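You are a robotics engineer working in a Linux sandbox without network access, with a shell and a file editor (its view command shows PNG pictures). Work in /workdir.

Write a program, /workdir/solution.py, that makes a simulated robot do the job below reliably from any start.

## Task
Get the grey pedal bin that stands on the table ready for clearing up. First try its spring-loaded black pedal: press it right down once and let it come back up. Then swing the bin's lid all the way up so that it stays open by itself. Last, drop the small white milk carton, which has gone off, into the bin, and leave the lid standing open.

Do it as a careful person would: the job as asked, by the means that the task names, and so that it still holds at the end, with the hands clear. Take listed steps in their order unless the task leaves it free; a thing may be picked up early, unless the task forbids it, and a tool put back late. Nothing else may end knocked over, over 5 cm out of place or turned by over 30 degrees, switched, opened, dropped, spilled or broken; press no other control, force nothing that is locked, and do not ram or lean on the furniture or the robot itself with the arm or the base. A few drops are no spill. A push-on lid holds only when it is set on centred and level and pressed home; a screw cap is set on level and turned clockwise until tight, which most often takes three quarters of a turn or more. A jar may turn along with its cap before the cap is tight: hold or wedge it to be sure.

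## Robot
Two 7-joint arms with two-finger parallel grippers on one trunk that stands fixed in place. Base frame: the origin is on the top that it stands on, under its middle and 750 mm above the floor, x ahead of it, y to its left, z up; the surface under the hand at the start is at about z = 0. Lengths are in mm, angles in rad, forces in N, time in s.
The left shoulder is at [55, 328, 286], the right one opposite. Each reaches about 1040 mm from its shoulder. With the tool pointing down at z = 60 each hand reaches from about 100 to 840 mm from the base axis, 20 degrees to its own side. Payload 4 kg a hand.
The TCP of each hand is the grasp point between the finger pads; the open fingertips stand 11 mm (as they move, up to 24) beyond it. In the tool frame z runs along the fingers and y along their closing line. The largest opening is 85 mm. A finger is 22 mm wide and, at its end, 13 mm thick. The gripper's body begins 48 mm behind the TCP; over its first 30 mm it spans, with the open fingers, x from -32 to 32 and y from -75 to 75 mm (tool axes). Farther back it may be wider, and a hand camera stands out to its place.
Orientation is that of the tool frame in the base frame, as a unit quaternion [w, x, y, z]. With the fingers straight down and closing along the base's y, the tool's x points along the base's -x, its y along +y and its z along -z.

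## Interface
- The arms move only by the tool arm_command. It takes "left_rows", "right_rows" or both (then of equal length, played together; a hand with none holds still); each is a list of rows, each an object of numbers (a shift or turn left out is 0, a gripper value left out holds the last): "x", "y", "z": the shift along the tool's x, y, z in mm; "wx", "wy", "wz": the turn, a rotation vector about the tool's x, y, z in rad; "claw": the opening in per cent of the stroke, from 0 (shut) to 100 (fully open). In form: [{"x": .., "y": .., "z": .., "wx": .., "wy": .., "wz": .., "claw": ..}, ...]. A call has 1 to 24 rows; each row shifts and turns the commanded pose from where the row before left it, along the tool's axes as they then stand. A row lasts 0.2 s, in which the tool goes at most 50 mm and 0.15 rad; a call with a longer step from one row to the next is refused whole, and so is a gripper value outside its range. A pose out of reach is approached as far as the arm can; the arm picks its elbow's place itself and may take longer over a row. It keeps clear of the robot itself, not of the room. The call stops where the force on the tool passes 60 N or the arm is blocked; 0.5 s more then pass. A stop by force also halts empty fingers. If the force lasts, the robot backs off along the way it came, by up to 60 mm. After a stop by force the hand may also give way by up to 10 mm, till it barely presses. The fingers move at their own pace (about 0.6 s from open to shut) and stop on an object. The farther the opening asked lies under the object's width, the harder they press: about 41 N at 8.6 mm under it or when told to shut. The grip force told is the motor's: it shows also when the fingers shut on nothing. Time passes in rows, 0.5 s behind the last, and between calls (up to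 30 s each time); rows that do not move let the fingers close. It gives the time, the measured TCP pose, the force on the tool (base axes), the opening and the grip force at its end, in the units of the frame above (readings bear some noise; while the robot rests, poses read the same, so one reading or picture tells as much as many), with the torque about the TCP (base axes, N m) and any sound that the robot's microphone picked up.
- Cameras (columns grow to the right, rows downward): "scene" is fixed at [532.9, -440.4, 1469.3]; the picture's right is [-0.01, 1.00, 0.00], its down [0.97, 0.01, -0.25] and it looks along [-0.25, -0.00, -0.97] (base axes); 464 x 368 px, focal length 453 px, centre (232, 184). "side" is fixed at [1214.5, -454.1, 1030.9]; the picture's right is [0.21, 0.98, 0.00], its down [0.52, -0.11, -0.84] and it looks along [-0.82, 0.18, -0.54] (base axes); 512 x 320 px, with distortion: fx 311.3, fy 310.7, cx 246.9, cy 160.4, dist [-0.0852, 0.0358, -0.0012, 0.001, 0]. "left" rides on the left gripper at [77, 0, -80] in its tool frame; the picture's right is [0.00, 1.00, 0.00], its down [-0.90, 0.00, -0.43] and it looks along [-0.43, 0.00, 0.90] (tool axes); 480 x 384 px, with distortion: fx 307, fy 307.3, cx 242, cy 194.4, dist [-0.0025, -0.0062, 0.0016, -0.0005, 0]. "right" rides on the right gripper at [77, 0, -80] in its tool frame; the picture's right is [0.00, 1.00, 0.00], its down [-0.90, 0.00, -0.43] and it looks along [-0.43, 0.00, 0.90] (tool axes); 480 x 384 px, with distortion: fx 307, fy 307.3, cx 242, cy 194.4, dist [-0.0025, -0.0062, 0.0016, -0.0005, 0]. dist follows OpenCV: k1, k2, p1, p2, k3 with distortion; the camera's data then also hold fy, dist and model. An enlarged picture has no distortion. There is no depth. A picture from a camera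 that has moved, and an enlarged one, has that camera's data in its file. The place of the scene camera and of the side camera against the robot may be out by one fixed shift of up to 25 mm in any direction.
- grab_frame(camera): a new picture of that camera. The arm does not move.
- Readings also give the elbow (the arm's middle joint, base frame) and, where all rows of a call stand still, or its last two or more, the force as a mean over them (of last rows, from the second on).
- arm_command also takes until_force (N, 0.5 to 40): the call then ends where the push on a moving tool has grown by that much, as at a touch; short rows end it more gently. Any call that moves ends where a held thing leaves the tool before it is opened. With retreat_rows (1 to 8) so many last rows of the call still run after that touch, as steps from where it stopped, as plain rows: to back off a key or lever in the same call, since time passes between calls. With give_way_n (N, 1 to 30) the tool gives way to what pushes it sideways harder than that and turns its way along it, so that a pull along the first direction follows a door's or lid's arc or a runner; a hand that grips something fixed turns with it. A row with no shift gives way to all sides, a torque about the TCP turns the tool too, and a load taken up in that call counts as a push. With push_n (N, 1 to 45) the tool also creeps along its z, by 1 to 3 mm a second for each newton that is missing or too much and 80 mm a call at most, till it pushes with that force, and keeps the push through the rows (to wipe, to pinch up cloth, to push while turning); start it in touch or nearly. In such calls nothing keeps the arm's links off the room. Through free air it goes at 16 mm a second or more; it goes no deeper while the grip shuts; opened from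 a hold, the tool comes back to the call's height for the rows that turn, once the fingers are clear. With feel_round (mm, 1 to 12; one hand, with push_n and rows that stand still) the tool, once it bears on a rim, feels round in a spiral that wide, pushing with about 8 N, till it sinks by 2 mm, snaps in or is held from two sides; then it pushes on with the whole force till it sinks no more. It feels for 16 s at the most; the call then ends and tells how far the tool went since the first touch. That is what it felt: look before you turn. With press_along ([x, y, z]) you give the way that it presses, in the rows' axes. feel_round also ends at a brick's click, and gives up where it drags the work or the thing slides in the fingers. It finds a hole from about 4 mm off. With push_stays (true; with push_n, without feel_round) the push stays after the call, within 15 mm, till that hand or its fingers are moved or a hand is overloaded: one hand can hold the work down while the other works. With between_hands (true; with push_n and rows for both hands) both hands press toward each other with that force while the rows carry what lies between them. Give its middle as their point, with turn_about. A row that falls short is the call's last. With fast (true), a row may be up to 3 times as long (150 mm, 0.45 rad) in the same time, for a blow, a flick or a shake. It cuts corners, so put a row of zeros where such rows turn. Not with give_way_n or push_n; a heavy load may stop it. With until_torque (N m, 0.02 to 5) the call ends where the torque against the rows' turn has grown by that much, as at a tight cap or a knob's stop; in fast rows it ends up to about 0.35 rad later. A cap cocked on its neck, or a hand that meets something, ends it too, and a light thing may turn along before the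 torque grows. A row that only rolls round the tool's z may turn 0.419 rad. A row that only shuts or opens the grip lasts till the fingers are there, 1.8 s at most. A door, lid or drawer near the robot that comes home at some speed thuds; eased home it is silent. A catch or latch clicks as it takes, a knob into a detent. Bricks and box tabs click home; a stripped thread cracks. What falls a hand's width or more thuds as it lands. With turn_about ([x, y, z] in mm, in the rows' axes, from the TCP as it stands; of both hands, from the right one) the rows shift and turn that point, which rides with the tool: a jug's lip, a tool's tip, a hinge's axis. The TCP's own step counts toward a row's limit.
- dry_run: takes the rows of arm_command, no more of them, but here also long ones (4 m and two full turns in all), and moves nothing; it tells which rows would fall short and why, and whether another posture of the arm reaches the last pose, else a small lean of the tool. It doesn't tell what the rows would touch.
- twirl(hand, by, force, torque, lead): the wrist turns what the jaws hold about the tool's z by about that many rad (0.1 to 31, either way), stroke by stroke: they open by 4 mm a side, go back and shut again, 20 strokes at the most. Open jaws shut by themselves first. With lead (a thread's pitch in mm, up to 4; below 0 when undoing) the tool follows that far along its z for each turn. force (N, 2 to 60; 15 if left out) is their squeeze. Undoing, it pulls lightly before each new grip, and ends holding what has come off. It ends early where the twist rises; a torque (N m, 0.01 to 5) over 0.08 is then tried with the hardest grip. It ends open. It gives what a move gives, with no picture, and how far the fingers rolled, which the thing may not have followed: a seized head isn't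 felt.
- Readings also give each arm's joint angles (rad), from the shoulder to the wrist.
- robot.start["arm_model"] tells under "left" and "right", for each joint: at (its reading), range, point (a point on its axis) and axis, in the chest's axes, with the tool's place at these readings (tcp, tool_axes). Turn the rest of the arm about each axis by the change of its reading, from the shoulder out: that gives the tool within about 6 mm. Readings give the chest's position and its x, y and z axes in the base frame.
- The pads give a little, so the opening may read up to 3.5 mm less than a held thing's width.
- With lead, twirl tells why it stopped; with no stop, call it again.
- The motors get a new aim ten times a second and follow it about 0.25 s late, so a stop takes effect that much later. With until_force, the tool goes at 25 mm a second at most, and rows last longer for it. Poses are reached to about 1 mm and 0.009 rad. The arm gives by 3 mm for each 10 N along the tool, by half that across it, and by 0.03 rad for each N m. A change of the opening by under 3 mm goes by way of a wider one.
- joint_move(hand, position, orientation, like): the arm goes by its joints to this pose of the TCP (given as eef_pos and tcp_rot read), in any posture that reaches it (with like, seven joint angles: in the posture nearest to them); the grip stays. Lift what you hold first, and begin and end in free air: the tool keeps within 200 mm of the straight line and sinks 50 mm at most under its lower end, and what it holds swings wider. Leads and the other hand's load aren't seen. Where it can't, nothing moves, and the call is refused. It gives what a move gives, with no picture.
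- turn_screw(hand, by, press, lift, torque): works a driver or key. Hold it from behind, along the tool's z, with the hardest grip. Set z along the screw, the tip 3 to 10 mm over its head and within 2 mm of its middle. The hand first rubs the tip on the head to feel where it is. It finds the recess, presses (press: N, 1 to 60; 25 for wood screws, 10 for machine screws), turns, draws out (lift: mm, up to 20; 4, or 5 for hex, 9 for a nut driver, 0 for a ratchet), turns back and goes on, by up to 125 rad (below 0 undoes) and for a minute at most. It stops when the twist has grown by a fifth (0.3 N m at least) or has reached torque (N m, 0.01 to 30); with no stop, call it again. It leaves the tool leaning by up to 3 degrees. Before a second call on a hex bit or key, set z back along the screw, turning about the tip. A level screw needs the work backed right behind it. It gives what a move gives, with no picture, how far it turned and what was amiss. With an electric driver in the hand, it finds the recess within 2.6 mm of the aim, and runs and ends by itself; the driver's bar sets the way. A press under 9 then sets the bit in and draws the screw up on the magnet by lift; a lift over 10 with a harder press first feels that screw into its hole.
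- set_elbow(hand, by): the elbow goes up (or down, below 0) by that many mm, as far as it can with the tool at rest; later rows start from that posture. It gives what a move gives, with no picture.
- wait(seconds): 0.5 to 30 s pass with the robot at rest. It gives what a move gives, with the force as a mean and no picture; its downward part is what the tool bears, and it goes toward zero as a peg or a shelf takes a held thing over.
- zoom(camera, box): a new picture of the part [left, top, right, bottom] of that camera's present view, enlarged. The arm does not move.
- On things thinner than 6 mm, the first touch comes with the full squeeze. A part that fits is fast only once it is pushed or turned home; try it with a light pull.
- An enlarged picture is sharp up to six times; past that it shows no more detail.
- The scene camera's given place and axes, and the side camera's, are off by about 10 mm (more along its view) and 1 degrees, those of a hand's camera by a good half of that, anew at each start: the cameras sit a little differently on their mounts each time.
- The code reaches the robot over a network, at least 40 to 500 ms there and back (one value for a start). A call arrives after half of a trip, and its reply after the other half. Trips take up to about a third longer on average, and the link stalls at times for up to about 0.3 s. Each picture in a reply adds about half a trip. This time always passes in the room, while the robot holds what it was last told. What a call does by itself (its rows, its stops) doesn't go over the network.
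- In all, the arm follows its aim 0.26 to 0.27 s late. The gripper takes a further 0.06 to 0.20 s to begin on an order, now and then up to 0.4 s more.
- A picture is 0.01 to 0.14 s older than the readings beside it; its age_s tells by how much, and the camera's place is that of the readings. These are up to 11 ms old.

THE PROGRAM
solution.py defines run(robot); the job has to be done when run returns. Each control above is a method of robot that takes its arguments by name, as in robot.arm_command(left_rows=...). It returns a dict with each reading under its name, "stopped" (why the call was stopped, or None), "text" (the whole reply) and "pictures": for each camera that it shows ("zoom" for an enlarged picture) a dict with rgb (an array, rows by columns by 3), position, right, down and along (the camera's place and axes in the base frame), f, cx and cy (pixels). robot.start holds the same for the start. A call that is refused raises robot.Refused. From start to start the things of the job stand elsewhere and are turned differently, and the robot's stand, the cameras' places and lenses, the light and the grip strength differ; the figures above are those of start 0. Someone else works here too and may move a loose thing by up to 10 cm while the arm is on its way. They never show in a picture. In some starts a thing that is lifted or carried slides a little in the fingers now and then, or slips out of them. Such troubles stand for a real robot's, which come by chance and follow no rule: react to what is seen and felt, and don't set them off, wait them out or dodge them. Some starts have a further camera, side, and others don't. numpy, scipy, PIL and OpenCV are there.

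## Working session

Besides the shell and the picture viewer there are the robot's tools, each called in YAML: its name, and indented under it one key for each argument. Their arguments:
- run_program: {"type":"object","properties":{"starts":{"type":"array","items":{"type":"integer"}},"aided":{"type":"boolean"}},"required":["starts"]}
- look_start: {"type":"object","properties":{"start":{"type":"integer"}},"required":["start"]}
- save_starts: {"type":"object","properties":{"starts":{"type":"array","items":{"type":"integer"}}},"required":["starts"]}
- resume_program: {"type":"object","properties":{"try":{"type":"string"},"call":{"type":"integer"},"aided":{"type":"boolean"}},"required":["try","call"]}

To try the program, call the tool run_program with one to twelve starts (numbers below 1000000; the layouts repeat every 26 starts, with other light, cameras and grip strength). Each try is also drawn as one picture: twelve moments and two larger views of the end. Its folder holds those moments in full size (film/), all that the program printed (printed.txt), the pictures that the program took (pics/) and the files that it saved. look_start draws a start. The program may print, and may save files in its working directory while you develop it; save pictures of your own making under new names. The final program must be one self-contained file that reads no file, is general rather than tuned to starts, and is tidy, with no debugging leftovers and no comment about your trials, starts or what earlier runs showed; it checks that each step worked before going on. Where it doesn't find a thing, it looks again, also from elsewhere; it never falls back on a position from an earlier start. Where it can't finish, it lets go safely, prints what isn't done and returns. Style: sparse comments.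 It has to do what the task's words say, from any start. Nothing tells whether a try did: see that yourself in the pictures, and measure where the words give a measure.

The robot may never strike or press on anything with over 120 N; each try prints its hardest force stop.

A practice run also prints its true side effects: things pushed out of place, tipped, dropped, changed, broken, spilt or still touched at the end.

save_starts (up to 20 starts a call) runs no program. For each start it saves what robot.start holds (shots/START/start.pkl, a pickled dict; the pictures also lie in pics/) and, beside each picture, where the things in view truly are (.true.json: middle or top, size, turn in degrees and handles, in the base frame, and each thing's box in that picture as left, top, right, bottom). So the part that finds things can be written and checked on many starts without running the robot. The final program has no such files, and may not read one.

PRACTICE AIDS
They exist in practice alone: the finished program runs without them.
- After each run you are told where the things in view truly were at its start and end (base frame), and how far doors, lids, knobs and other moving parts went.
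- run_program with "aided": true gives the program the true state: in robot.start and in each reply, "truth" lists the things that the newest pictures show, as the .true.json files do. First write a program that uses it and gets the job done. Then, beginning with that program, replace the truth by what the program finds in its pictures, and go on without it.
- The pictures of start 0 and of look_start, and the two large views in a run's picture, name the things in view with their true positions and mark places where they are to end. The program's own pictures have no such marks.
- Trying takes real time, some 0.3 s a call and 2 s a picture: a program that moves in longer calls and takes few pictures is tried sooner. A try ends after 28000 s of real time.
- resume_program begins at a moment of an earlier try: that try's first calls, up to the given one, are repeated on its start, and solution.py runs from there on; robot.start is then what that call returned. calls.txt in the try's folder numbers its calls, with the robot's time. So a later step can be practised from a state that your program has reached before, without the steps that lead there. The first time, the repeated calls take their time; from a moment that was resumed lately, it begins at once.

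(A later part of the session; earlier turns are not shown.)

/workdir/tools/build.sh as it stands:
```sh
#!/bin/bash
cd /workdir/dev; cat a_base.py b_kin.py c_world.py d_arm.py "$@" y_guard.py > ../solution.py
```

```bash
cd /workdir && cat dev/g_job.py
```

```text
def find_bin(rig):
    """Puts the measured bin into the room; gives the arm that is to work on it."""
    views, evidences, tried = [], [], []
    for _ in range(6):
        views += rig.overview()
        evidences += [bin_evidence(view) for view in views[len(evidences):]]
        spot = untried(peaks(evidences, views, 12), tried, rig)
        view = rig.look_at(np.r_[spot, 280], rig.nearest_first(spot), (420, 600), (45, 75))
        if view and measure_bin(rig, view, spot, 110):
            return view.arm
        rig.room.bin = None
    raise Failure("the bin was not found")


def untried(found, tried, rig):
    """The best spot that has not been looked at, or else some other place in reach."""
    fresh = [spot for spot, _ in found if all(np.linalg.norm(spot - other) > 90 for other in tried)]
    tried.append(fresh[0] if fresh else rig.rng.uniform([250, -750], [750, 750]))
    return tried[-1]


def measure_bin(rig, view, centre, radius):
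    """Fits the bin and the hand camera's mount to this view and two from the front."""
    arm, (pose, mount, score) = view.arm, bin_body(view, centre, radius)
    print("bin first", centre, pose, mount, score)  # DEV
    if score < 0.55:
        return False
    views, guesses, facing = [view], [(pose, mount)], facing_evidence(view, pose, mount)
    for fixed in map(rig.view, rig.fixed_cameras):
        *guess, score = bin_body(fixed, pose, 60)
        facing = facing + (score > 0.55) * facing_evidence(fixed, *guess)

    def cost(eyes, R):
        local = rig.room.bin.local(eyes)
        novelty = np.min([np.linalg.norm(rotvec(R @ seen.tool.T), axis=1) for seen in views], 0)
        return 3 * np.abs(np.arctan2(local[:, 1], local[:, 0])) - 1.5 * novelty

    for _ in range(5):
        rig.room.bin = Bin(*pose[:2], YAWS[facing.argmax()])
        view = rig.look_at(rig.room.bin.point([100, 0, 250]), [arm], (330, 480), (30, 62), cost)
        *guess, score = bin_body(view, pose, 40) if view else (0,)
        print("bin view", YAWS[facing.argmax()] / DEG, guess, score)  # DEV
        if score < 0.55:
            continue
        views, guesses, facing = views + [view], guesses + [guess], facing + facing_evidence(view, *guess)
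        if len(views) >= 3:
            pose, mounts, scores = fit(views, body_edges, guesses, ROUND_DOUBT, (4, 3))
            turns = np.array([facing_evidence(seen, pose, mounts[arm]) for seen in views])
            best = turns.sum(0).argmax()
            print("bin fit", pose, YAWS[best] / DEG, mounts[arm], scores.ravel(), turns[:, best])  # DEV
            if scores[:, 0].min() > 0.5 and np.sort(turns[:, best])[-2] > 0.35:
                rig.room.bin = Bin(*pose[:2], YAWS[best])
                arm.mount, arm.doubt = mounts[arm], MOUNT_DOUBT / 5
                return True
    return False


def bin_in_place(rig, arm):
    """Whether the hand camera shows the bin, with its lid shut, where it was measured."""
    def shape(eyes):
        return join([body_edges(eyes, 96), handle_edges(eyes, 0), handle_edges(eyes, 1)])

    view = rig.view(arm.side)
    keep(rig, "inplace", view)  # DEV
    score = view.score(shape, rig.room.bin.pose[None], 4.0, contrast=0.15)[0][0]
    print("in place", score)  # DEV
    return score > 0.35


def measure_bin_again(rig, arm):
    for _ in range(3):
        centre = rig.room.bin.centre
        view = rig.look_at(centre + 280 * UP, [arm], (440, 620), (45, 75))
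        if view and measure_bin(rig, view, centre, 130):
            return True
    return False


# ---------------------------------------------------------------- pedal and lid

FINGERTIPS = np.array([[x, y, 24.0] for x in (-11, 11) for y in (-13, 13)])
PEDAL = np.array([152.0, 0.0, 43.0])


def try_pedal(rig, arm):
    for attempt in range(7):
        if press_pedal(rig, arm):
            return
        if attempt % 2 and np.linalg.norm(rig.room.carton[:3] - rig.room.bin.point(PEDAL)) < 260:
            move_carton_aside(rig, arm)
    raise Failure("the pedal could not be pressed")


def press_pedal(rig, arm):
    """One try with the shut fingertips; tells whether the pedal went right down."""
    arm.grip(0)
    bin_, rng, n = rig.room.bin, rig.rng, 400
    side, tilt, offset = rng.uniform(-75, 75, n) * DEG, rng.uniform(20, 42, n) * DEG, rng.uniform(-12, 12, n)
    R = leaning(bin_.yaw + side, tilt, np.pi + side + rng.uniform(-0.8, 0.8, n))
    drop = -(R @ FINGERTIPS.T)[:, 2].min(1)
    on_table = bin_.point(np.column_stack([np.full(n, PEDAL[0]), offset, drop])) - R[:, :, 2] * [24, 24, 0]
    P = on_table[:, None] + np.array([150, PEDAL[2] + 8, 10])[:, None] * UP

    def clearance(_, Q):
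        # The pedal lifts the lid.
        return arm.clearance(Q, touching=True, lids=tuple(np.arange(0, 91, 15) * DEG), spread=10)

    k = arm.begin(P, R[:, None].repeat(3, 1), 10 * tilt, clearance, 10)
    if k is None:
        return False
    above, near = (P[k, 0], R[k]), (P[k, 1], R[k])
    pressed = False
    if bin_in_place(rig, arm) and not arm.follow([near], step=5, until_force=4):
        pressed = push_pedal(arm, drop[k])
        arm.follow([near], step=1.0)
        print("eased", heard(rig))  # DEV
    arm.follow([above])
    if not pressed:
        measure_bin_again(rig, arm)
    return pressed


def push_pedal(arm, drop):
    """Pushes down in small steps; tells whether the pedal gave way and then stood on its stop."""
    touch = None
    for _ in range(32):
        stopped = arm.shift(-2.0 * UP)
        height, push = arm.p[2] - drop, arm.read("force")[2]
        print("  pedal %.1f" % height, arm.read("force"), stopped, heard(arm.rig))  # DEV
        if touch is None and push > 4:
            touch = height
        if push > 24 or stopped or height < (PEDAL[2] - 14 if touch is None else 2):
            return touch is not None and touch - height > 22 and push > 18
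    return False


def lid_paths(rig, angles, n=300):
    """Paths of the shut fingertips that slide under the lid's tab and go round the hinge with it."""
    bin_, rng, part = rig.room.bin, rig.rng, angles / LID_OPEN
    side = np.clip(rng.uniform(-65, 65, (n, 1)) + rng.normal(0, 15, (n, 1)) * part, -65, 65) * DEG
    pitch = (rng.uniform(0, 12, (n, 1)) * (1 - part) + rng.uniform(-30, 30, (n, 1)) * part) * DEG
    R = leaning(bin_.yaw + side, np.pi / 2 + pitch, rng.integers(-1, 2, (n, 1)) * np.pi / 2)
    P = np.zeros((n, len(angles), 3))
    for k, angle in enumerate(angles):
        lid = bin_.R @ turn([0, -1, 0], angle)
        corners = FINGERTIPS @ R[:, k].transpose(0, 2, 1) @ lid
        bearing = corners[np.arange(n), (corners[..., 2] - 0.01 * corners[..., 0]).argmax(1)]
        inmost = corners[..., 0].min(1) if angle == 0 else bearing[:, 0]
        offset = np.column_stack([inmost, corners[..., 1].mean(1), bearing[:, 2]])
        P[:, k] = bin_.on_lid([132, 0, 348], angle) - offset @ lid.T
    P[:, 0] += 60 * bin_.front
    P[:, :2] -= 12 * UP
    return P, R, 5 * np.abs(side[:, 0])


def open_lid(rig, arm):
    angles = np.r_[0, 0, 0:89:8, 98] * DEG

    def clearance(k, Q):
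        return arm.clearance(Q, touching=True, lids=(min(angles[k], LID_OPEN),))

    for _ in range(5):
        arm.grip(0)
        P, R, cost = lid_paths(rig, angles)
        k = arm.begin(P, R, cost, clearance, 4)
        if k is None:
            continue
        if bin_in_place(rig, arm):
            swing_lid(rig, arm, list(zip(P[k], R[k])))
            if lid_stands(rig, arm):
                return
        measure_bin_again(rig, arm)
    raise Failure("the lid does not stand open")


def swing_lid(rig, arm, poses):
    if arm.follow(poses[1:2], step=4, until_force=6):
        arm.follow(poses[:1])
        return
    for k in range(2, len(poses) - 1, 3):
        if arm.follow(poses[k:min(k + 3, len(poses) - 1)], step=10) or np.linalg.norm(arm.read("force")) > 12:
            arm.follow(poses[k - 1::-1], step=8)
            return
        show(arm, "  lid %d" % k)  # DEV
    arm.follow(poses[-1:], step=2, until_force=3)
    show(arm, "  lid end")  # DEV
    arm.shift(90 * rig.room.bin.front, step=15)


def lid_stands(rig, arm):
    """Looks from the front for the raised lid over the bin's dark mouth."""
    bin_ = rig.room.bin
    rig.room.lids = (0.0, LID_OPEN)

    def cost(eyes, _):
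        local = bin_.local(eyes)
        return 4 * np.abs(np.arctan2(local[:, 1], local[:, 0]))

    for _ in range(3):
        view = rig.look_at(bin_.point([-40, 0, 420]), [arm], (400, 520), (20, 55), cost)
        if view is None:
            continue
        keep(rig, "lid", view)  # DEV
        outline = max(view.score(raised_lid_edges, grid(bin_.centre, 8, 4, [bin_.yaw]), 2.0, contrast=0.15)[0])
        covered = plainness(view, bin_.centre[None, :2], 90, BIN_HEIGHT, 1.0)[0]
        print("lid", outline, covered)  # DEV
        if outline > 0.4 and covered < 0.3:
            rig.room.lids = (LID_OPEN,)
            return True
        if covered > 0.6:
            rig.room.lids = (0.0,)
            break
    return False


# ---------------------------------------------------------------- carton

def spot_carton(view, centre, radius, shapes):
    """The best match near the centre: score, half sizes and pose."""
    spots, best = grid(centre, radius, 5, [0])[:, :2], (0.0, None, None)
    for half in shapes:
        scores, yaws = carton_scores(view, spots, half, 5)
        k = scores.argmax()
        print("    ", half, "%.2f" % scores[k], spots[k], yaws[k] / DEG)  # DEV
        if scores[k] > best[0]:
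            best = scores[k], half, np.r_[spots[k], 0, yaws[k]]
    return best


def measure_carton(rig, arm, centre, radius, shapes):
    """Puts the carton into the room if two hand views agree on it near the centre."""
    last = None

    def cost(eyes, _):
        return -np.minimum(np.linalg.norm(eyes - last[0].eye, axis=1), 300) / 60 if last else np.zeros(len(eyes))

    for _ in range(4):
        distance = (280, 380) if last else (radius + 240, radius + 340)
        view = rig.look_at(np.r_[centre, 60], [arm, arm.other], distance, (50, 80), cost)
        if view is None:
            return False
        keep(rig, "carton", view)  # DEV
        score, half, pose = spot_carton(view, centre, 140 if last else radius, shapes)
        print("carton view", centre, score, half, pose)  # DEV
        if score < 0.5:
            return False
        centre = pose[:2]
        if last and np.linalg.norm(centre - last[1][:2]) < 30:
            guesses = [(np.r_[last[1][:3], pose[3]], last[0].mount), (pose, view.mount)]
            fitted, _, scores = fit([last[0], view], partial(carton_edges, half=half), guesses, [100, 100, 5, 0.5])
            print("carton fit", fitted, scores.ravel())  # DEV
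            if scores[:, 0].min() > 0.55:
                rig.room.carton, rig.room.half, rig.room.spread = fitted, half, 120
                return True
        last = view, pose
    return False


def find_carton(rig, arm):
    """Looks for the carton where it last was, and then all over the table."""
    room, views, evidences, tried = rig.room, [], [], []
    arm.grip(85)
    for attempt in range(0 if room.carton.any() else 1, 8):
        shapes = [STANDING, LYING_FLAT, LYING_EDGE] if room.fallen or attempt > 2 else [STANDING]
        if attempt:
            room.spread = np.inf
            views += rig.overview()
            evidences += [np.max([carton_evidence(view, half) for half in shapes], 0) for view in views[len(evidences):]]
            spot, radius = untried(peaks(evidences, views, 6), tried, rig), 140
        else:
            spot, radius = room.carton[:2], 220 if room.fallen else 140
        if measure_carton(rig, arm, spot, radius, shapes):
            return True
    return False


def pick_up(rig, arm):
    """Takes the carton from above by two of its long sides and lifts it; tells whether the fingers had it."""
    n, rng, pose, half = 300, rig.rng, rig.room.carton, rig.room.half
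    standing = half == STANDING
    length = UP if standing else heading(pose[3])
    quarters = rng.integers(4, size=n) if standing else 2 * rng.integers(2, size=n)
    tilt, cant = rng.uniform(-1, 1, (2, n)) ** [[3], [5]] * [[40 * DEG], [18 * DEG]]
    R = leaning(pose[3] + (quarters + standing) * np.pi / 2, tilt, 0)
    R = R @ Rotation.from_rotvec(cant[:, None] * [1, 0, 0]).as_matrix()
    middle = np.r_[pose[:2], max(pose[2], 0) + half[2]]
    # Any deeper, and the links behind the pads would meet the carton first.
    grasp = middle + (np.maximum(half[2] - 25 + 17 * np.abs(tilt), 2) + 35 * np.abs(cant))[:, None] * UP
    P = np.stack([grasp - 120 * R[:, :, 2], grasp, grasp + 110 * UP], 1)
    cost = 15 * np.abs(tilt) + 60 * np.abs(cant) + 8 * (quarters % 2)
    k = arm.begin(P, R[:, None].repeat(3, 1), cost, lambda _, Q: arm.clearance(Q, spread=0), 0)
    if k is None:
        return False
    view = rig.view(arm.side)
    keep(rig, "pregrasp", view)  # DEV
    seen, _, scores = fit([view], partial(carton_edges, half=half), [(pose, view.mount)], [4, 4, 3, 0.1], (10, 6, 3))
    print("pregrasp", seen - pose, scores, tilt[k] / DEG, cant[k] / DEG, quarters[k])  # DEV
    if scores[0, 0] < 0.45 or np.linalg.norm((seen - pose)[:2]) > 8:
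        return False
    arm.follow([(P[k, 1], R[k])], step=5, until_force=4)
    show(arm, "down")  # DEV
    if np.linalg.norm(arm.p - P[k, 1]) < 10:
        arm.grip(0)
        show(arm, "gripped")  # DEV
        if 38 < arm.width < 68:
            # The last sphere leaves room for the carton to slide down in the fingers.
            centres = middle + np.array([40 * length, 0 * length, -40 * length, -(half[2] + 3) * UP])
            arm.load, arm.taken = np.column_stack([(centres - arm.p) @ arm.R, np.full(4, 42)]), (arm.p, arm.R)
            rig.room.spread = 0
            arm.follow([(P[k, 2], R[k])], step=12)
            show(arm, "lifted")  # DEV
            return True
        arm.grip(85)
    arm.follow([(P[k, 0], R[k])], step=15)
    return False


def set_down(rig, arm, spots, cost):
    """Stands the held carton, as it stood, on one of the spots."""
    grasps = np.column_stack([spots, np.full(len(spots), arm.taken[0][2])])
    spins = rig.rng.uniform(-np.pi, np.pi, len(spots))
    R = Rotation.from_rotvec(spins[:, None] * UP).as_matrix() @ arm.taken[1]
    P = grasps[:, None] + np.array([130, 90])[:, None] * UP
    k = arm.begin(P, R[:, None].repeat(2, 1), cost + np.abs(spins), lambda _, Q: arm.clearance(Q), 0, lean=60 * DEG)
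    if k is not None:
        if arm.follow([(grasps[k] - 12 * UP, R[k])], step=3, until_force=2):
            arm.grip(85)
        arm.follow([(P[k, 0], R[k])], step=15)


def move_carton_aside(rig, arm):
    """Moves the carton from the pedal to a bare patch of the table."""
    room = rig.room
    view = find_carton(rig, arm) and rig.look_at(room.carton[:3], [arm], (520, 640), (65, 90))
    if not view:
        return
    keep(rig, "aside", view)  # DEV
    spots = grid(room.carton, 260, 20, [0])[:, :3]
    spots = spots[(np.linalg.norm(spots - room.bin.point(PEDAL), axis=1) > 270)
                  & (np.linalg.norm(spots - room.bin.centre, axis=1) > 300)]
    pixels = view.project(spots[:, None] + grid([0, 0], 60, 8, [0])[:, :3])
    bareness = (np.abs(view.sample(view.light, pixels) - view.dark) < 0.45) * view.sample(view.open, pixels)
    cost = 150 * (1 - bareness.mean(1)) + np.linalg.norm(spots - room.carton[:3], axis=1) / 40
    best = np.argsort(cost)[:12].repeat(12)
    print("aside", spots[best[::12]], cost[best[::12]])  # DEV
    if pick_up(rig, arm):
        for _ in range(3):
            if arm.holding:
                set_down(rig, arm, spots[best, :2], cost[best])
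        if arm.holding:
            raise Failure("the carton could not be set aside")
    find_carton(rig, arm)


def drop_in(rig, arm):
    """Lowers the held carton into the bin's mouth and lets go."""
    n, rng = 400, rig.rng
    tilt, aside = rng.uniform(0, 1, n) ** 2 * 45 * DEG, rng.uniform(-25, 25, (n, 3)) * [1, 1, 0]
    R = leaning(rng.uniform(-np.pi, np.pi, n), tilt, rng.uniform(-np.pi, np.pi, n))
    at_rim = rig.room.bin.point(aside + [10, 0, BIN_HEIGHT]) - R @ arm.load[1, :3]
    P = at_rim[:, None] + np.array([150, 60, -20])[:, None] * UP
    k = arm.begin(P, R[:, None].repeat(3, 1), 15 * tilt + np.linalg.norm(aside, axis=1) / 8,
                  lambda _, Q: arm.clearance(Q, opening=85), 15, lean=60 * DEG)
    if k is not None:
        show(arm, "over")  # DEV
        keep(rig, "over", rig.view(arm.side))  # DEV
        arm.follow([(P[k, 2], R[k])], step=5, until_force=8)
        show(arm, "lowered")  # DEV
        arm.grip(85)
        arm.follow([(P[k, 0], R[k])], step=20)


def carton_in_bin(rig, arm):
    """Looks from above for a light patch of the carton's size on the bin's dark floor."""
    bin_ = rig.room.bin
    x, y = np.meshgrid(*[np.arange(-108, 109, 4)] * 2)
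    floor = bin_.point(np.dstack([x, y, np.full(x.shape, 65)]))
    for _ in range(3):
        view = rig.look_at(bin_.point([0, 0, 200]), [arm], (380, 480), (72, 90),
                           lambda eyes, _: np.linalg.norm(bin_.local(eyes)[:, :2], axis=1) / 25)
        if view is None:
            continue
        keep(rig, "inside", view)  # DEV
        at_rim = bin_.local(floor + (view.eye - floor) * (BIN_HEIGHT - 65) / (view.eye[2] - 65))
        pixels = view.project(floor)
        seen = (np.hypot(x, y) < 108) & (np.hypot(at_rim[..., 0], at_rim[..., 1]) < 112)
        seen &= view.sample(view.open, pixels) > 0
        if seen.sum() < 800:
            continue
        light = view.sample(cv2.GaussianBlur(view.light, (0, 0), 1.0), pixels)
        patch = np.uint8(seen & (light > np.percentile(light[seen], 35) + 0.4))
        area = 16 * cv2.morphologyEx(patch, cv2.MORPH_OPEN, cv2.getStructuringElement(cv2.MORPH_ELLIPSE, (7, 7))).sum()
        print("inside", seen.sum(), np.percentile(light[seen], [10, 35, 90, 97]), area)  # DEV
        if area > 1500:
            return True
    return False


def bin_carton(rig, arm):
    for _ in range(8):
        found = find_carton(rig, arm)
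        if found and not pick_up(rig, arm):
            continue
        for _ in range(3):
            if arm.holding:
                drop_in(rig, arm)
        if arm.holding:
            raise Failure("the carton could not be brought over the bin")
        near_bin = np.linalg.norm(rig.room.carton[:3] - rig.room.bin.centre) < 220
        if rig.room.fallen and (near_bin or not found) and carton_in_bin(rig, arm):
            return
        if not found:
            raise Failure("the carton was not found")
    raise Failure("the carton could not be put into the bin")


def let_go(rig, arm):
    """Sets a held carton down where it was taken, and backs off from whatever the hand is near."""
    if arm.holding:
        set_down(rig, arm, np.tile(arm.taken[0][:2], (40, 1)), np.zeros(40))
    if arm.holding:
        arm.shift((25 - arm.p[2]) * UP, step=5, until_force=4)
        arm.grip(85)
    if rig.room.bin and arm.clearance(arm.q)[0] < 10:
        arm.shift(-100 * arm.R[:, 2], step=5, until_force=8)


def run(robot):
    rig = Rig(robot)
    left = ["try the pedal", "open the lid", "drop the carton into the bin", "leave the lid standing open"]
    try:
        arm = find_bin(rig)
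        find_carton(rig, arm)
        try_pedal(rig, arm)
        left.pop(0)
        open_lid(rig, arm)
        left.pop(0)
        bin_carton(rig, arm)
        left.pop(0)
        if not lid_stands(rig, arm):
            open_lid(rig, arm)
        print("Done: the pedal was tried, the carton is in the bin and the lid stands open.")
    except Exception as trouble:
        print(__import__('traceback').format_exc())  # DEV
        print(f"Not done: {', '.join(left)} ({trouble}).")
        for arm in rig.arms:
            with suppress(robot.Refused):
                let_go(rig, arm)
    dump(rig)  # DEV
```

```bash
cd /workdir && cat dev/x_dev.py dev/y_guard.py dev/z_drop.py dev/z_data.py; cat tools/joint.py tools/cases.py tools/ins2.py tools/common.py tools/brief.py
```

```text
np.set_printoptions(precision=2,suppress=True,linewidth=220)
def truth(rep,name):
    T=rep['truth']
    for t in (T if isinstance(T,list) else T['things']):
        if t['name']==name: return t
def true_bin(rep):
    l=truth(rep,'pedal bin lid'); a=np.array(l['axis']); f=np.cross(UP,a); f/=np.linalg.norm(f)
    c=np.array(l['pivot'])+125*f
    return Bin(c[0],c[1],np.arctan2(f[1],f[0]))
def show(arm,tag=''):
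    l=arm.rig.now; d=arm.side
    print(tag,'t',l['time'],'p',l[d+'_eef_pos'],'F',l[d+'_force'],'w',l[d+'_gripper_width'],'q',l[d+'_joint angles'],'stop',l['stopped'], '|', l['text'].split('chest axes')[1].split(']]')[1].strip()[:200])
KEPT=[]
def heard(rig):
    return rig.now['text'].split('chest axes')[1].split(']]')[1].strip()[:200]
def keep(rig,tag,view):
    if view is None: return
    if KEPT and KEPT[-1][1]['pic'] is view.picture: KEPT[-1][0]=tag; return
    r=rig.room
    KEPT.append([tag,dict(pic=view.picture,side=view.arm and view.arm.side,now={k:v for k,v in rig.now.items() if k not in('pictures','truth')},
        bin=r.bin and (r.bin.centre[0],r.bin.centre[1],r.bin.yaw),carton=r.carton,mounts=[(a.mount,a.doubt) for a in rig.arms])])
def dump(rig):
    import pickle
    pickle.dump(({k:v for k,v in rig.robot.start.items() if k!='pictures'},KEPT),open('views.pkl','wb'))
    print('END t',rig.now['time'])
    LOG.close()
import builtins as _b
LOG=open('log.txt','w') if __name__!='__main__' else None
def print(*a,**k):
    if LOG is None: return _b.print(*a,**k)
    _b.print(*a,file=LOG,flush=True)
    if str(a[0]).startswith(('Not done','END','Done','let go','DEV','REFUSED')): _b.print(*a)

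import signal as _sig, os as _os, threading as _th, sys as _sys
def _guard():
    print('DEV GUARD: out of real time'); _sys.stdout.flush(); _os._exit(3)
_t=_th.Timer(900,_guard); _t.daemon=True; _t.start()

# practice harness: lets the carton fall once on the way, and mis-places it once
_drop_in, _pick_up = drop_in, pick_up
_S = {'drops': 0, 'moves': 0}
def drop_in(rig, arm):
    _S['drops'] += 1
    if _S['drops'] > 1: return _drop_in(rig, arm)
    rng = np.random.default_rng(int(rig.now['time'] * 10))
    for _ in range(10):
        f = rng.uniform(0.15, 0.75); goal = rig.room.bin.point([10, 0, 530])
        p = arm.p + (goal - arm.p) * f; p[2] = arm.p[2] + (530 - arm.p[2]) * min(1, 1.5 * f)
        R = turn(heading(rng.uniform(0, 7)), rng.uniform(5, 30) * DEG) @ arm.R
        if arm.begin(p[None, None].repeat(4, 0), R[None, None].repeat(4, 0), np.zeros(4), lambda _, Q: arm.clearance(Q, opening=85), 15) is not None: break
    print('DEV harness drop', arm.p)
    if arm.holding: arm.grip(85)
    rig.call('wait', seconds=1)
def pick_up(rig, arm):
    _S['moves'] += 1
    if _S['moves'] == 1:
        rng = np.random.default_rng(int(rig.now['time'] * 10))
        d = heading(rng.uniform(0, 7)) * rng.uniform(10, 100); rig.room.carton = rig.room.carton + np.r_[d, 0]
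        print('DEV harness offset', d)
    return _pick_up(rig, arm)
_open_lid = open_lid
def open_lid(rig, arm):
    _open_lid(rig, arm)
    print('DEV empty bin ->', carton_in_bin(rig, arm))

_fit = fit
def run(robot):
    global fit
    rig = Rig(robot); rng = np.random.default_rng(int(abs(rig.now['right_force'][0]*977+rig.now['left_force'][1]*131+rig.now['left_force'][2]*1731)))
    arm = find_bin(rig); room = rig.room
    fit = lambda views, shape, guesses, *a: (guesses[0][0], None, np.ones((1, 2)))
    def true_carton():
        for cam in [arm.side] + rig.fixed_cameras:
            t = truth(robot.grab_frame(camera=cam), 'milk carton')
            if t: return t
    # places in the bin's frame: board, pouches, tray, wall, pedal
    local = [(467,-70), (440,-110), (400,-255), (690,-250), (215,-40), (90,-190), (420,-140), (300,-200), (520,-40), (600,-120), (230,-130)]
    try:
        t = true_carton()
        for n in range(6):
            standing = t['foot_top_z'][1] - t['foot_top_z'][0] > 105
            room.half = STANDING if standing else LYING_FLAT
            room.carton = np.r_[t['centre'][:2], t['centre'][2] - (62 if standing else 27), (t['yaw'] + 90) * DEG]; room.spread = 120
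            arm.grip(85)
            if not any(pick_up(rig, arm) for _ in range(2)):
                print('DEV no grasp', t); break
            for _ in range(10):
                if not arm.holding: break
                p = room.bin.point([*local[rng.integers(len(local))], 0]) + np.r_[rng.normal(0, 15, 2), rng.uniform(200, 420)]
                R = Rotation.from_rotvec(rng.uniform(-3, 3, (30, 1)) * UP).as_matrix() @ turn(heading(rng.uniform(0, 7)), rng.uniform(5, 35) * DEG) @ arm.R
                if arm.begin(p[None, None].repeat(30, 0), R[:, None], np.zeros(30), lambda _, Q: arm.clearance(Q, opening=85), 15) is not None: break
            arm.grip(85); rig.call('wait', seconds=2)
            first = len(KEPT); at = room.carton[:2].copy(); views = []
            def cost(eyes, _):
                return -np.minimum(np.min([np.linalg.norm(eyes - v.eye, axis=1) for v in views], 0), 300) / 60 if views else np.zeros(len(eyes))
            for _ in range(3):
                v = rig.look_at(np.r_[at, 60], [arm], (460, 560), (55, 85), cost); keep(rig, 'wide', v); views += [v] if v else []
            t = true_carton()
            for cam in rig.fixed_cameras: rig.view(cam)
            if t is None: print('DEV lost'); break
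            views = []
            for _ in range(3):
                v = rig.look_at(np.r_[t['centre'][:2] + rng.normal(0, 10, 2), 60], [arm], (280, 380), (50, 80), cost); keep(rig, 'near', v); views += [v] if v else []
            for k in KEPT[first:]: k[1]['case'] = (n, t, at)
            print('DEV case', n, at.round(), t['centre'], t['yaw'], t['tilt'])
    except Failure as e: print('DEV', e)
    dump(rig)
exec(open('tools/cases.py').read())
def joint(views,spots,half,step,yaws):
    top=spots+2*half[2]*UP
    likely=np.ones(len(spots),bool); n=0
    for v in views:
        px=v.project(top); o=v.sample(v.open,px)>0
        likely&=(v.sample(v.white,px)>0.5)|~o; n=n+o
    likely&=n>=min(2,len(views))
    poses=np.column_stack([np.repeat(spots[likely],len(yaws),0),np.tile(yaws,likely.sum())]); tot=0
    if not len(poses): return np.zeros((1,4)),np.zeros(1)
    for v in views:
        blur=0.4*step*v.focal[0]/max(np.linalg.norm(v.eye-spots.mean(0))-50,150)
        s,sh=v.score(partial(carton_edges,half=half,count=3),poses,blur); tot=tot+s*np.minimum(sh+0.2,1)
    return poses,tot/len(views)
for c in cases(sys.argv[1]):
    T=np.array(c['t']['centre']); o=[]
    for key,centre,rad,step in (('wide',c['at'],280,8),('near',T[:2]+[13,-9],110,6)):
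        t=time.time(); res=[]
        for half,z in ((STANDING,0),((62,26,25),0),((62,26,25),10)):
            spots=grid(centre,rad,step,[0])[:,:3]+z*UP
            P,S=joint(c[key],spots,half,step,np.arange(0,180,12)*DEG); res.append(np.column_stack([P,S,np.full(len(S),half[2])]))
        r=np.vstack(res); d=np.linalg.norm(r[:,:2]-T[:2],axis=1); k=r[:,4].argmax()
        o.append('%s n%d best %.2f d %3d h%2d z%2d yaw %3d | near %.2f far %.2f t %.1f'%(key,len(c[key]),r[k,4],d[k],r[k,5],r[k,2],r[k,3]/DEG,r[d<15,4].max(initial=0),r[d>45,4].max(initial=0),time.time()-t))
    print('%5s'%c['name'],c['t']['tilt'],' || '.join(o))
exec(open('tools/common.py').read())
def cases(pat):
    out=[]
    for run in sorted(glob.glob('runs/'+pat)):
        if not os.path.exists(run+'/views.pkl'): continue
        rig,V=load_kept(run); _,raw=pickle.load(open(run+'/views.pkl','rb')); C={}
        for v,(tag,r) in zip(V,raw):
            if 'case' in r:
                n,t,at=r['case']; c=C.setdefault(n,dict(name='%s.%d'%(run.split('start')[1],n),t=t,at=at,wide=[],near=[],fixed=[],bin=v.bin))
                c[tag if tag in('wide','near') else 'fixed'].append(v)
        out+=list(C.values())
    return out
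if __name__=='__main__' and sys.argv[0].endswith('cases.py'):
    ims=[]
    for c in cases(sys.argv[1]):
        for v in (c['wide'][:1]+c['near'][:1]):
            p=v.project(np.array(c['t']['centre'])); im=cv2.getRectSubPix(v.picture['rgb'][:,:,::-1].copy(),(200,200),tuple(map(float,p)))
            a=np.array(c['t']['centre'])+np.array([[-60],[60]])*heading((c['t']['yaw']+90)*DEG); q=(v.project(a)-p+100).astype(int); cv2.line(im,tuple(q[0]),tuple(q[1]),(0,0,255),1)
            cv2.putText(im,c['name'],(3,14),0,0.5,(0,255,255),1); ims.append(im)
    cv2.imwrite('view/a.png',tile(ims,8))
exec(open('tools/common.py').read())
for d in sys.argv[1:]:
  for run in sorted(glob.glob('runs/'+d)):
    if not os.path.exists(run+'/views.pkl'): continue
    rig,V=load_kept(run)
    for v in V:
        if v.tag=='inside':
            bin_=v.bin; x,y=np.meshgrid(*[np.arange(-100,101,2)]*2)
            floor=bin_.point(np.dstack([x,y,np.full(x.shape,65)])); px=v.project(floor)
            at_rim = bin_.local(floor + (v.eye - floor) * (BIN_HEIGHT - 65) / (v.eye[2] - 65))
            seen=(np.hypot(x,y)<100)&(np.hypot(at_rim[...,0],at_rim[...,1])<108)&(v.sample(v.open,px)>0)&((x<45)|(np.abs(y)>26))
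            g=np.linalg.norm(v.sample(v.slope(1.0),px),axis=-1)
            lit=v.sample(cv2.GaussianBlur(v.light,(0,0),1),px)
            fine=np.linalg.norm(v.sample(v.slope(1.0)/np.hypot(1,1)-v.slope(4.0)/np.hypot(4,1),px),axis=-1)*1.41
            print(run[-3:],seen.sum(),[int(4*(seen&(g>t)).sum()) for t in (0.2,0.3,0.4,0.5)],[int(4*(seen&(fine>t)).sum()) for t in (0.1,0.15,0.2,0.3)], bin_.local(v.eye).round())
import pickle, json, glob, sys, os, time
for f in ('a_base','b_kin','c_world','d_arm','e_see','f_find','x_dev'): exec(open(f'/workdir/dev/{f}.py').read())
def loadpic(path):
    j=json.load(open(path.replace('.png','.json')))
    p={k:(np.array(v,float) if isinstance(v,list) else v) for k,v in j.items()}
    p['rgb']=cv2.imread(path)[:,:,::-1].copy(); return p
def proj(pic,X):
    d=X-pic['position']; c=np.stack([d@pic['right'],d@pic['down'],d@pic['along']],-1)
    x,y=c[...,0]/c[...,2],c[...,1]/c[...,2]
    if 'dist' in pic:
        k1,k2,p1,p2,k3=pic['dist']; r=x*x+y*y; g=1+k1*r+k2*r*r+k3*r**3
        x,y=x*g+2*p1*x*y+p2*(r+2*x*x),y*g+p1*(r+2*y*y)+2*p2*x*y
    return np.stack([pic['f']*x+pic['cx'],pic.get('fy',pic['f'])*y+pic['cy']],-1)
BA=Bin(250,-570,np.pi/2); BB=Bin(551.7,721.3,-np.pi/4)
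def tile(ims,cols):
    H=max(i.shape[0] for i in ims);W=max(i.shape[1] for i in ims); rows=(len(ims)+cols-1)//cols
    o=np.zeros((rows*H,cols*W,3),np.uint8)
    for k,im in enumerate(ims): o[k//cols*H:k//cols*H+im.shape[0],k%cols*W:k%cols*W+im.shape[1]]=im
    return o
from functools import partial
class Stub:
    def __init__(s,start): s.start=start
def load_views(d):
    st,out=pickle.load(open(d+'/views.pkl','rb')); rig=Rig(Stub(st)); V={}
    for tag,v in out:
        rig.now=v['now']; V[tag]=View(v['pic'],rig.arms,next((a for a in rig.arms if a.side==v['side']),None))
    return rig,st,V
def draw(view,shape,pose,mount=None,sc=2,crop=None):
    im=cv2.resize(view.picture['rgb'][:,:,::-1],None,fx=sc,fy=sc,interpolation=cv2.INTER_CUBIC)
    im[cv2.resize(view.open,None,fx=sc,fy=sc)==0,1]//=2
    l,px,n,sg,w,_=(x[0] for x in view.edges(shape,pose[None],mount))
    for p,nn,s,ww in zip(px,n,sg,w):
        if ww>0:
            a=(p+0.5)*sc-0.5; t=np.array([-nn[1],nn[0]])*3
            cv2.line(im,tuple(((a-t)*16).astype(int)),tuple(((a+t)*16).astype(int)),(0,0,255) if s else (0,255,0),1,cv2.LINE_AA,4)
    if crop:
        c=(px.mean(0)*sc).astype(int); im=cv2.getRectSubPix(im,(crop,crop),tuple(map(float,c)))
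    return im

def load_kept(d):
    st,out=pickle.load(open(d+'/views.pkl','rb')); st['pictures']={}; rig=Rig(Stub(st)); V=[]
    for tag,v in out:
        rig.now=v['now']
        for a,(m,db) in zip(rig.arms,v['mounts']): a.mount,a.doubt=m,db
        w=View(v['pic'],rig.arms,next((a for a in rig.arms if a.side==v['side']),None)); w.tag=tag; w.bin=v['bin'] and Bin(*v['bin']); w.carton=v['carton']; w.now=v['now']; V.append(w)
    return rig,V
import sys,glob,re
for d in sys.argv[1:]:
  for run in sorted(glob.glob('runs/'+d)):
    try: L=open(run+'/log.txt').read().split('\n')
    except OSError: continue
    g=lambda k:[l for l in L if l.strip().startswith(k)]
    f=lambda l,i=-1:'%.2f'%float(re.findall(r'-?\d+\.?\d*(?:e-?\d+)?',l)[i])
    print(run[5:],'first',[f(l) for l in g('bin first')],'binview',[f(l) for l in g('bin view')],'cview',len(g('carton view')),'cfit',[f(l,-4)+'/'+f(l,-2) for l in g('carton fit')],'inpl',[f(l) for l in g('in place')],
      'lid',[f(l,0) for l in L if re.match(r'lid \d',l)],'pre',[f(l,4) for l in g('pregrasp')],'w',[re.search(r' w (\S+)',l)[1] for l in g('gripped')],'in',[l.split()[-1] for l in g('inside')],
      'free',[re.search(r'free (\S+)',l)[1] for l in g('begin')],'OFF',len(g('OFF')),'REF',len(g('REFUSED')),'vp0',sum(l.endswith(' 0') for l in g('viewpoints')))
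```

```bash
cd /workdir && tools/build.sh e_see.py f_find.py x_dev.py g_job.py && ls runs | head -100; ls -d runs/021* ; du -sh runs; df -h /workdir | tail -1
```

```text
003_start0
004_start0
005_start9
006_start3
006_start9
007_start3
007_start9
008_start0
008_start3
009_start12
009_start22
009_start45
009_start88
011_start0
012_start0
012_start22
012_start3
013_start3
014_start0
015_start0
015_start22
016_start19
016_start22
017_start131
017_start132
017_start134
017_start135
017_start136
017_start137
017_start138
017_start142
018_start133
018_start139
018_start140
018_start141
018_start143
018_start144
018_start145
018_start146
018_start147
018_start148
019_start147
020_start150
020_start151
020_start153
020_start154
020_start159
020_start163
021_start1
021_start10
021_start12
021_start16
021_start4
021_start7
runs/021_start1
runs/021_start10
runs/021_start12
runs/021_start16
runs/021_start4
runs/021_start7
999M	runs
/dev/vda        252G  2.6G   79G   4% /
```

View /workdir/start0/pics/000_scene.png

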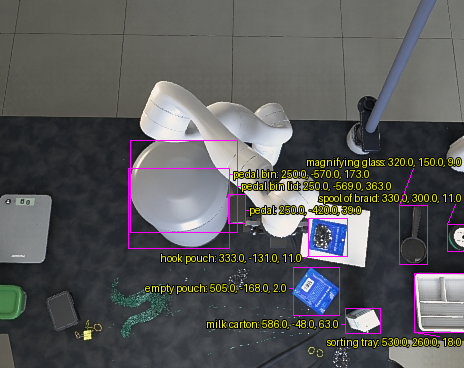

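```bash
cd /workdir && python3 tools/cases.py '021*' && python3 tools/joint.py '021*'
```

```text
  1.0 92 wide n3 best 0.84 d   4 h25 z 0 yaw 119 | near 0.84 far 0.40 t 0.8 || near n3 best 0.81 d   3 h25 z 0 yaw 119 | near 0.81 far 0.35 t 0.5
 10.0 91 wide n3 best 0.60 d   4 h25 z 0 yaw  96 | near 0.60 far 0.48 t 4.2 || near n3 best 0.50 d   5 h25 z 0 yaw  96 | near 0.50 far 0.33 t 1.6
 12.0 4 wide n3 best 0.80 d   0 h62 z 0 yaw  36 | near 0.80 far 0.26 t 2.1 || near n3 best 0.79 d   3 h62 z 0 yaw  36 | near 0.79 far 0.11 t 0.3
 12.1 87 wide n3 best 0.67 d   5 h25 z 0 yaw 108 | near 0.67 far 0.42 t 2.3 || near n3 best 0.70 d   3 h25 z 0 yaw 108 | near 0.70 far 0.39 t 0.6
 12.2 88 wide n3 best 0.87 d   4 h25 z10 yaw  84 | near 0.87 far 0.42 t 1.4 || near n3 best 0.78 d   3 h25 z 0 yaw  84 | near 0.78 far 0.34 t 0.6
 12.3 94 wide n3 best 0.75 d   5 h25 z 0 yaw  96 | near 0.75 far 0.49 t 1.0 || near n3 best 0.72 d   3 h25 z 0 yaw  96 | near 0.72 far 0.36 t 0.7
 16.0 121 wide n3 best 0.57 d   0 h25 z10 yaw  72 | near 0.57 far 0.38 t 4.1 || near n3 best 0.43 d   3 h25 z 0 yaw  72 | near 0.43 far 0.29 t 1.0
 16.1 89 wide n3 best 0.79 d   1 h25 z 0 yaw  72 | near 0.79 far 0.35 t 1.1 || near n3 best 0.74 d   3 h25 z 0 yaw  72 | near 0.74 far 0.29 t 0.7
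  4.0 92 wide n3 best 0.82 d   2 h25 z 0 yaw  84 | near 0.82 far 0.41 t 3.8 || near n3 best 0.76 d   3 h25 z 0 yaw  84 | near 0.76 far 0.41 t 0.5
  4.1 89 wide n3 best 0.38 d  97 h25 z10 yaw 168 | near 0.34 far 0.38 t 0.7 || near n3 best 0.36 d   3 h25 z10 yaw  48 | near 0.36 far 0.30 t 0.9
  4.2 90 wide n3 best 0.78 d   3 h25 z 0 yaw 108 | near 0.78 far 0.35 t 2.0 || near n3 best 0.75 d   3 h25 z 0 yaw 108 | near 0.75 far 0.32 t 0.5
  4.3 90 wide n3 best 0.59 d   1 h25 z 0 yaw 119 | near 0.59 far 0.44 t 0.6 || near n3 best 0.55 d   5 h25 z 0 yaw 108 | near 0.55 far 0.27 t 0.7
  7.0 4 wide n3 best 0.62 d   5 h62 z 0 yaw  12 | near 0.62 far 0.39 t 1.5 || near n3 best 0.70 d   7 h62 z 0 yaw  12 | near 0.70 far 0.26 t 0.5
  7.1 90 wide n3 best 0.59 d   3 h25 z 0 yaw 132 | near 0.59 far 0.36 t 3.0 || near n3 best 0.61 d   3 h25 z 0 yaw 144 | near 0.61 far 0.35 t 0.7
  7.2 90 wide n3 best 0.72 d   6 h25 z10 yaw  24 | near 0.72 far 0.36 t 1.6 || near n3 best 0.68 d   3 h25 z 0 yaw  24 | near 0.68 far 0.34 t 0.4
  7.3 87 wide n3 best 0.37 d  98 h25 z 0 yaw  36 | near 0.36 far 0.37 t 1.0 || near n3 best 0.45 d   3 h25 z 0 yaw  84 | near 0.45 far 0.28 t 1.2
```

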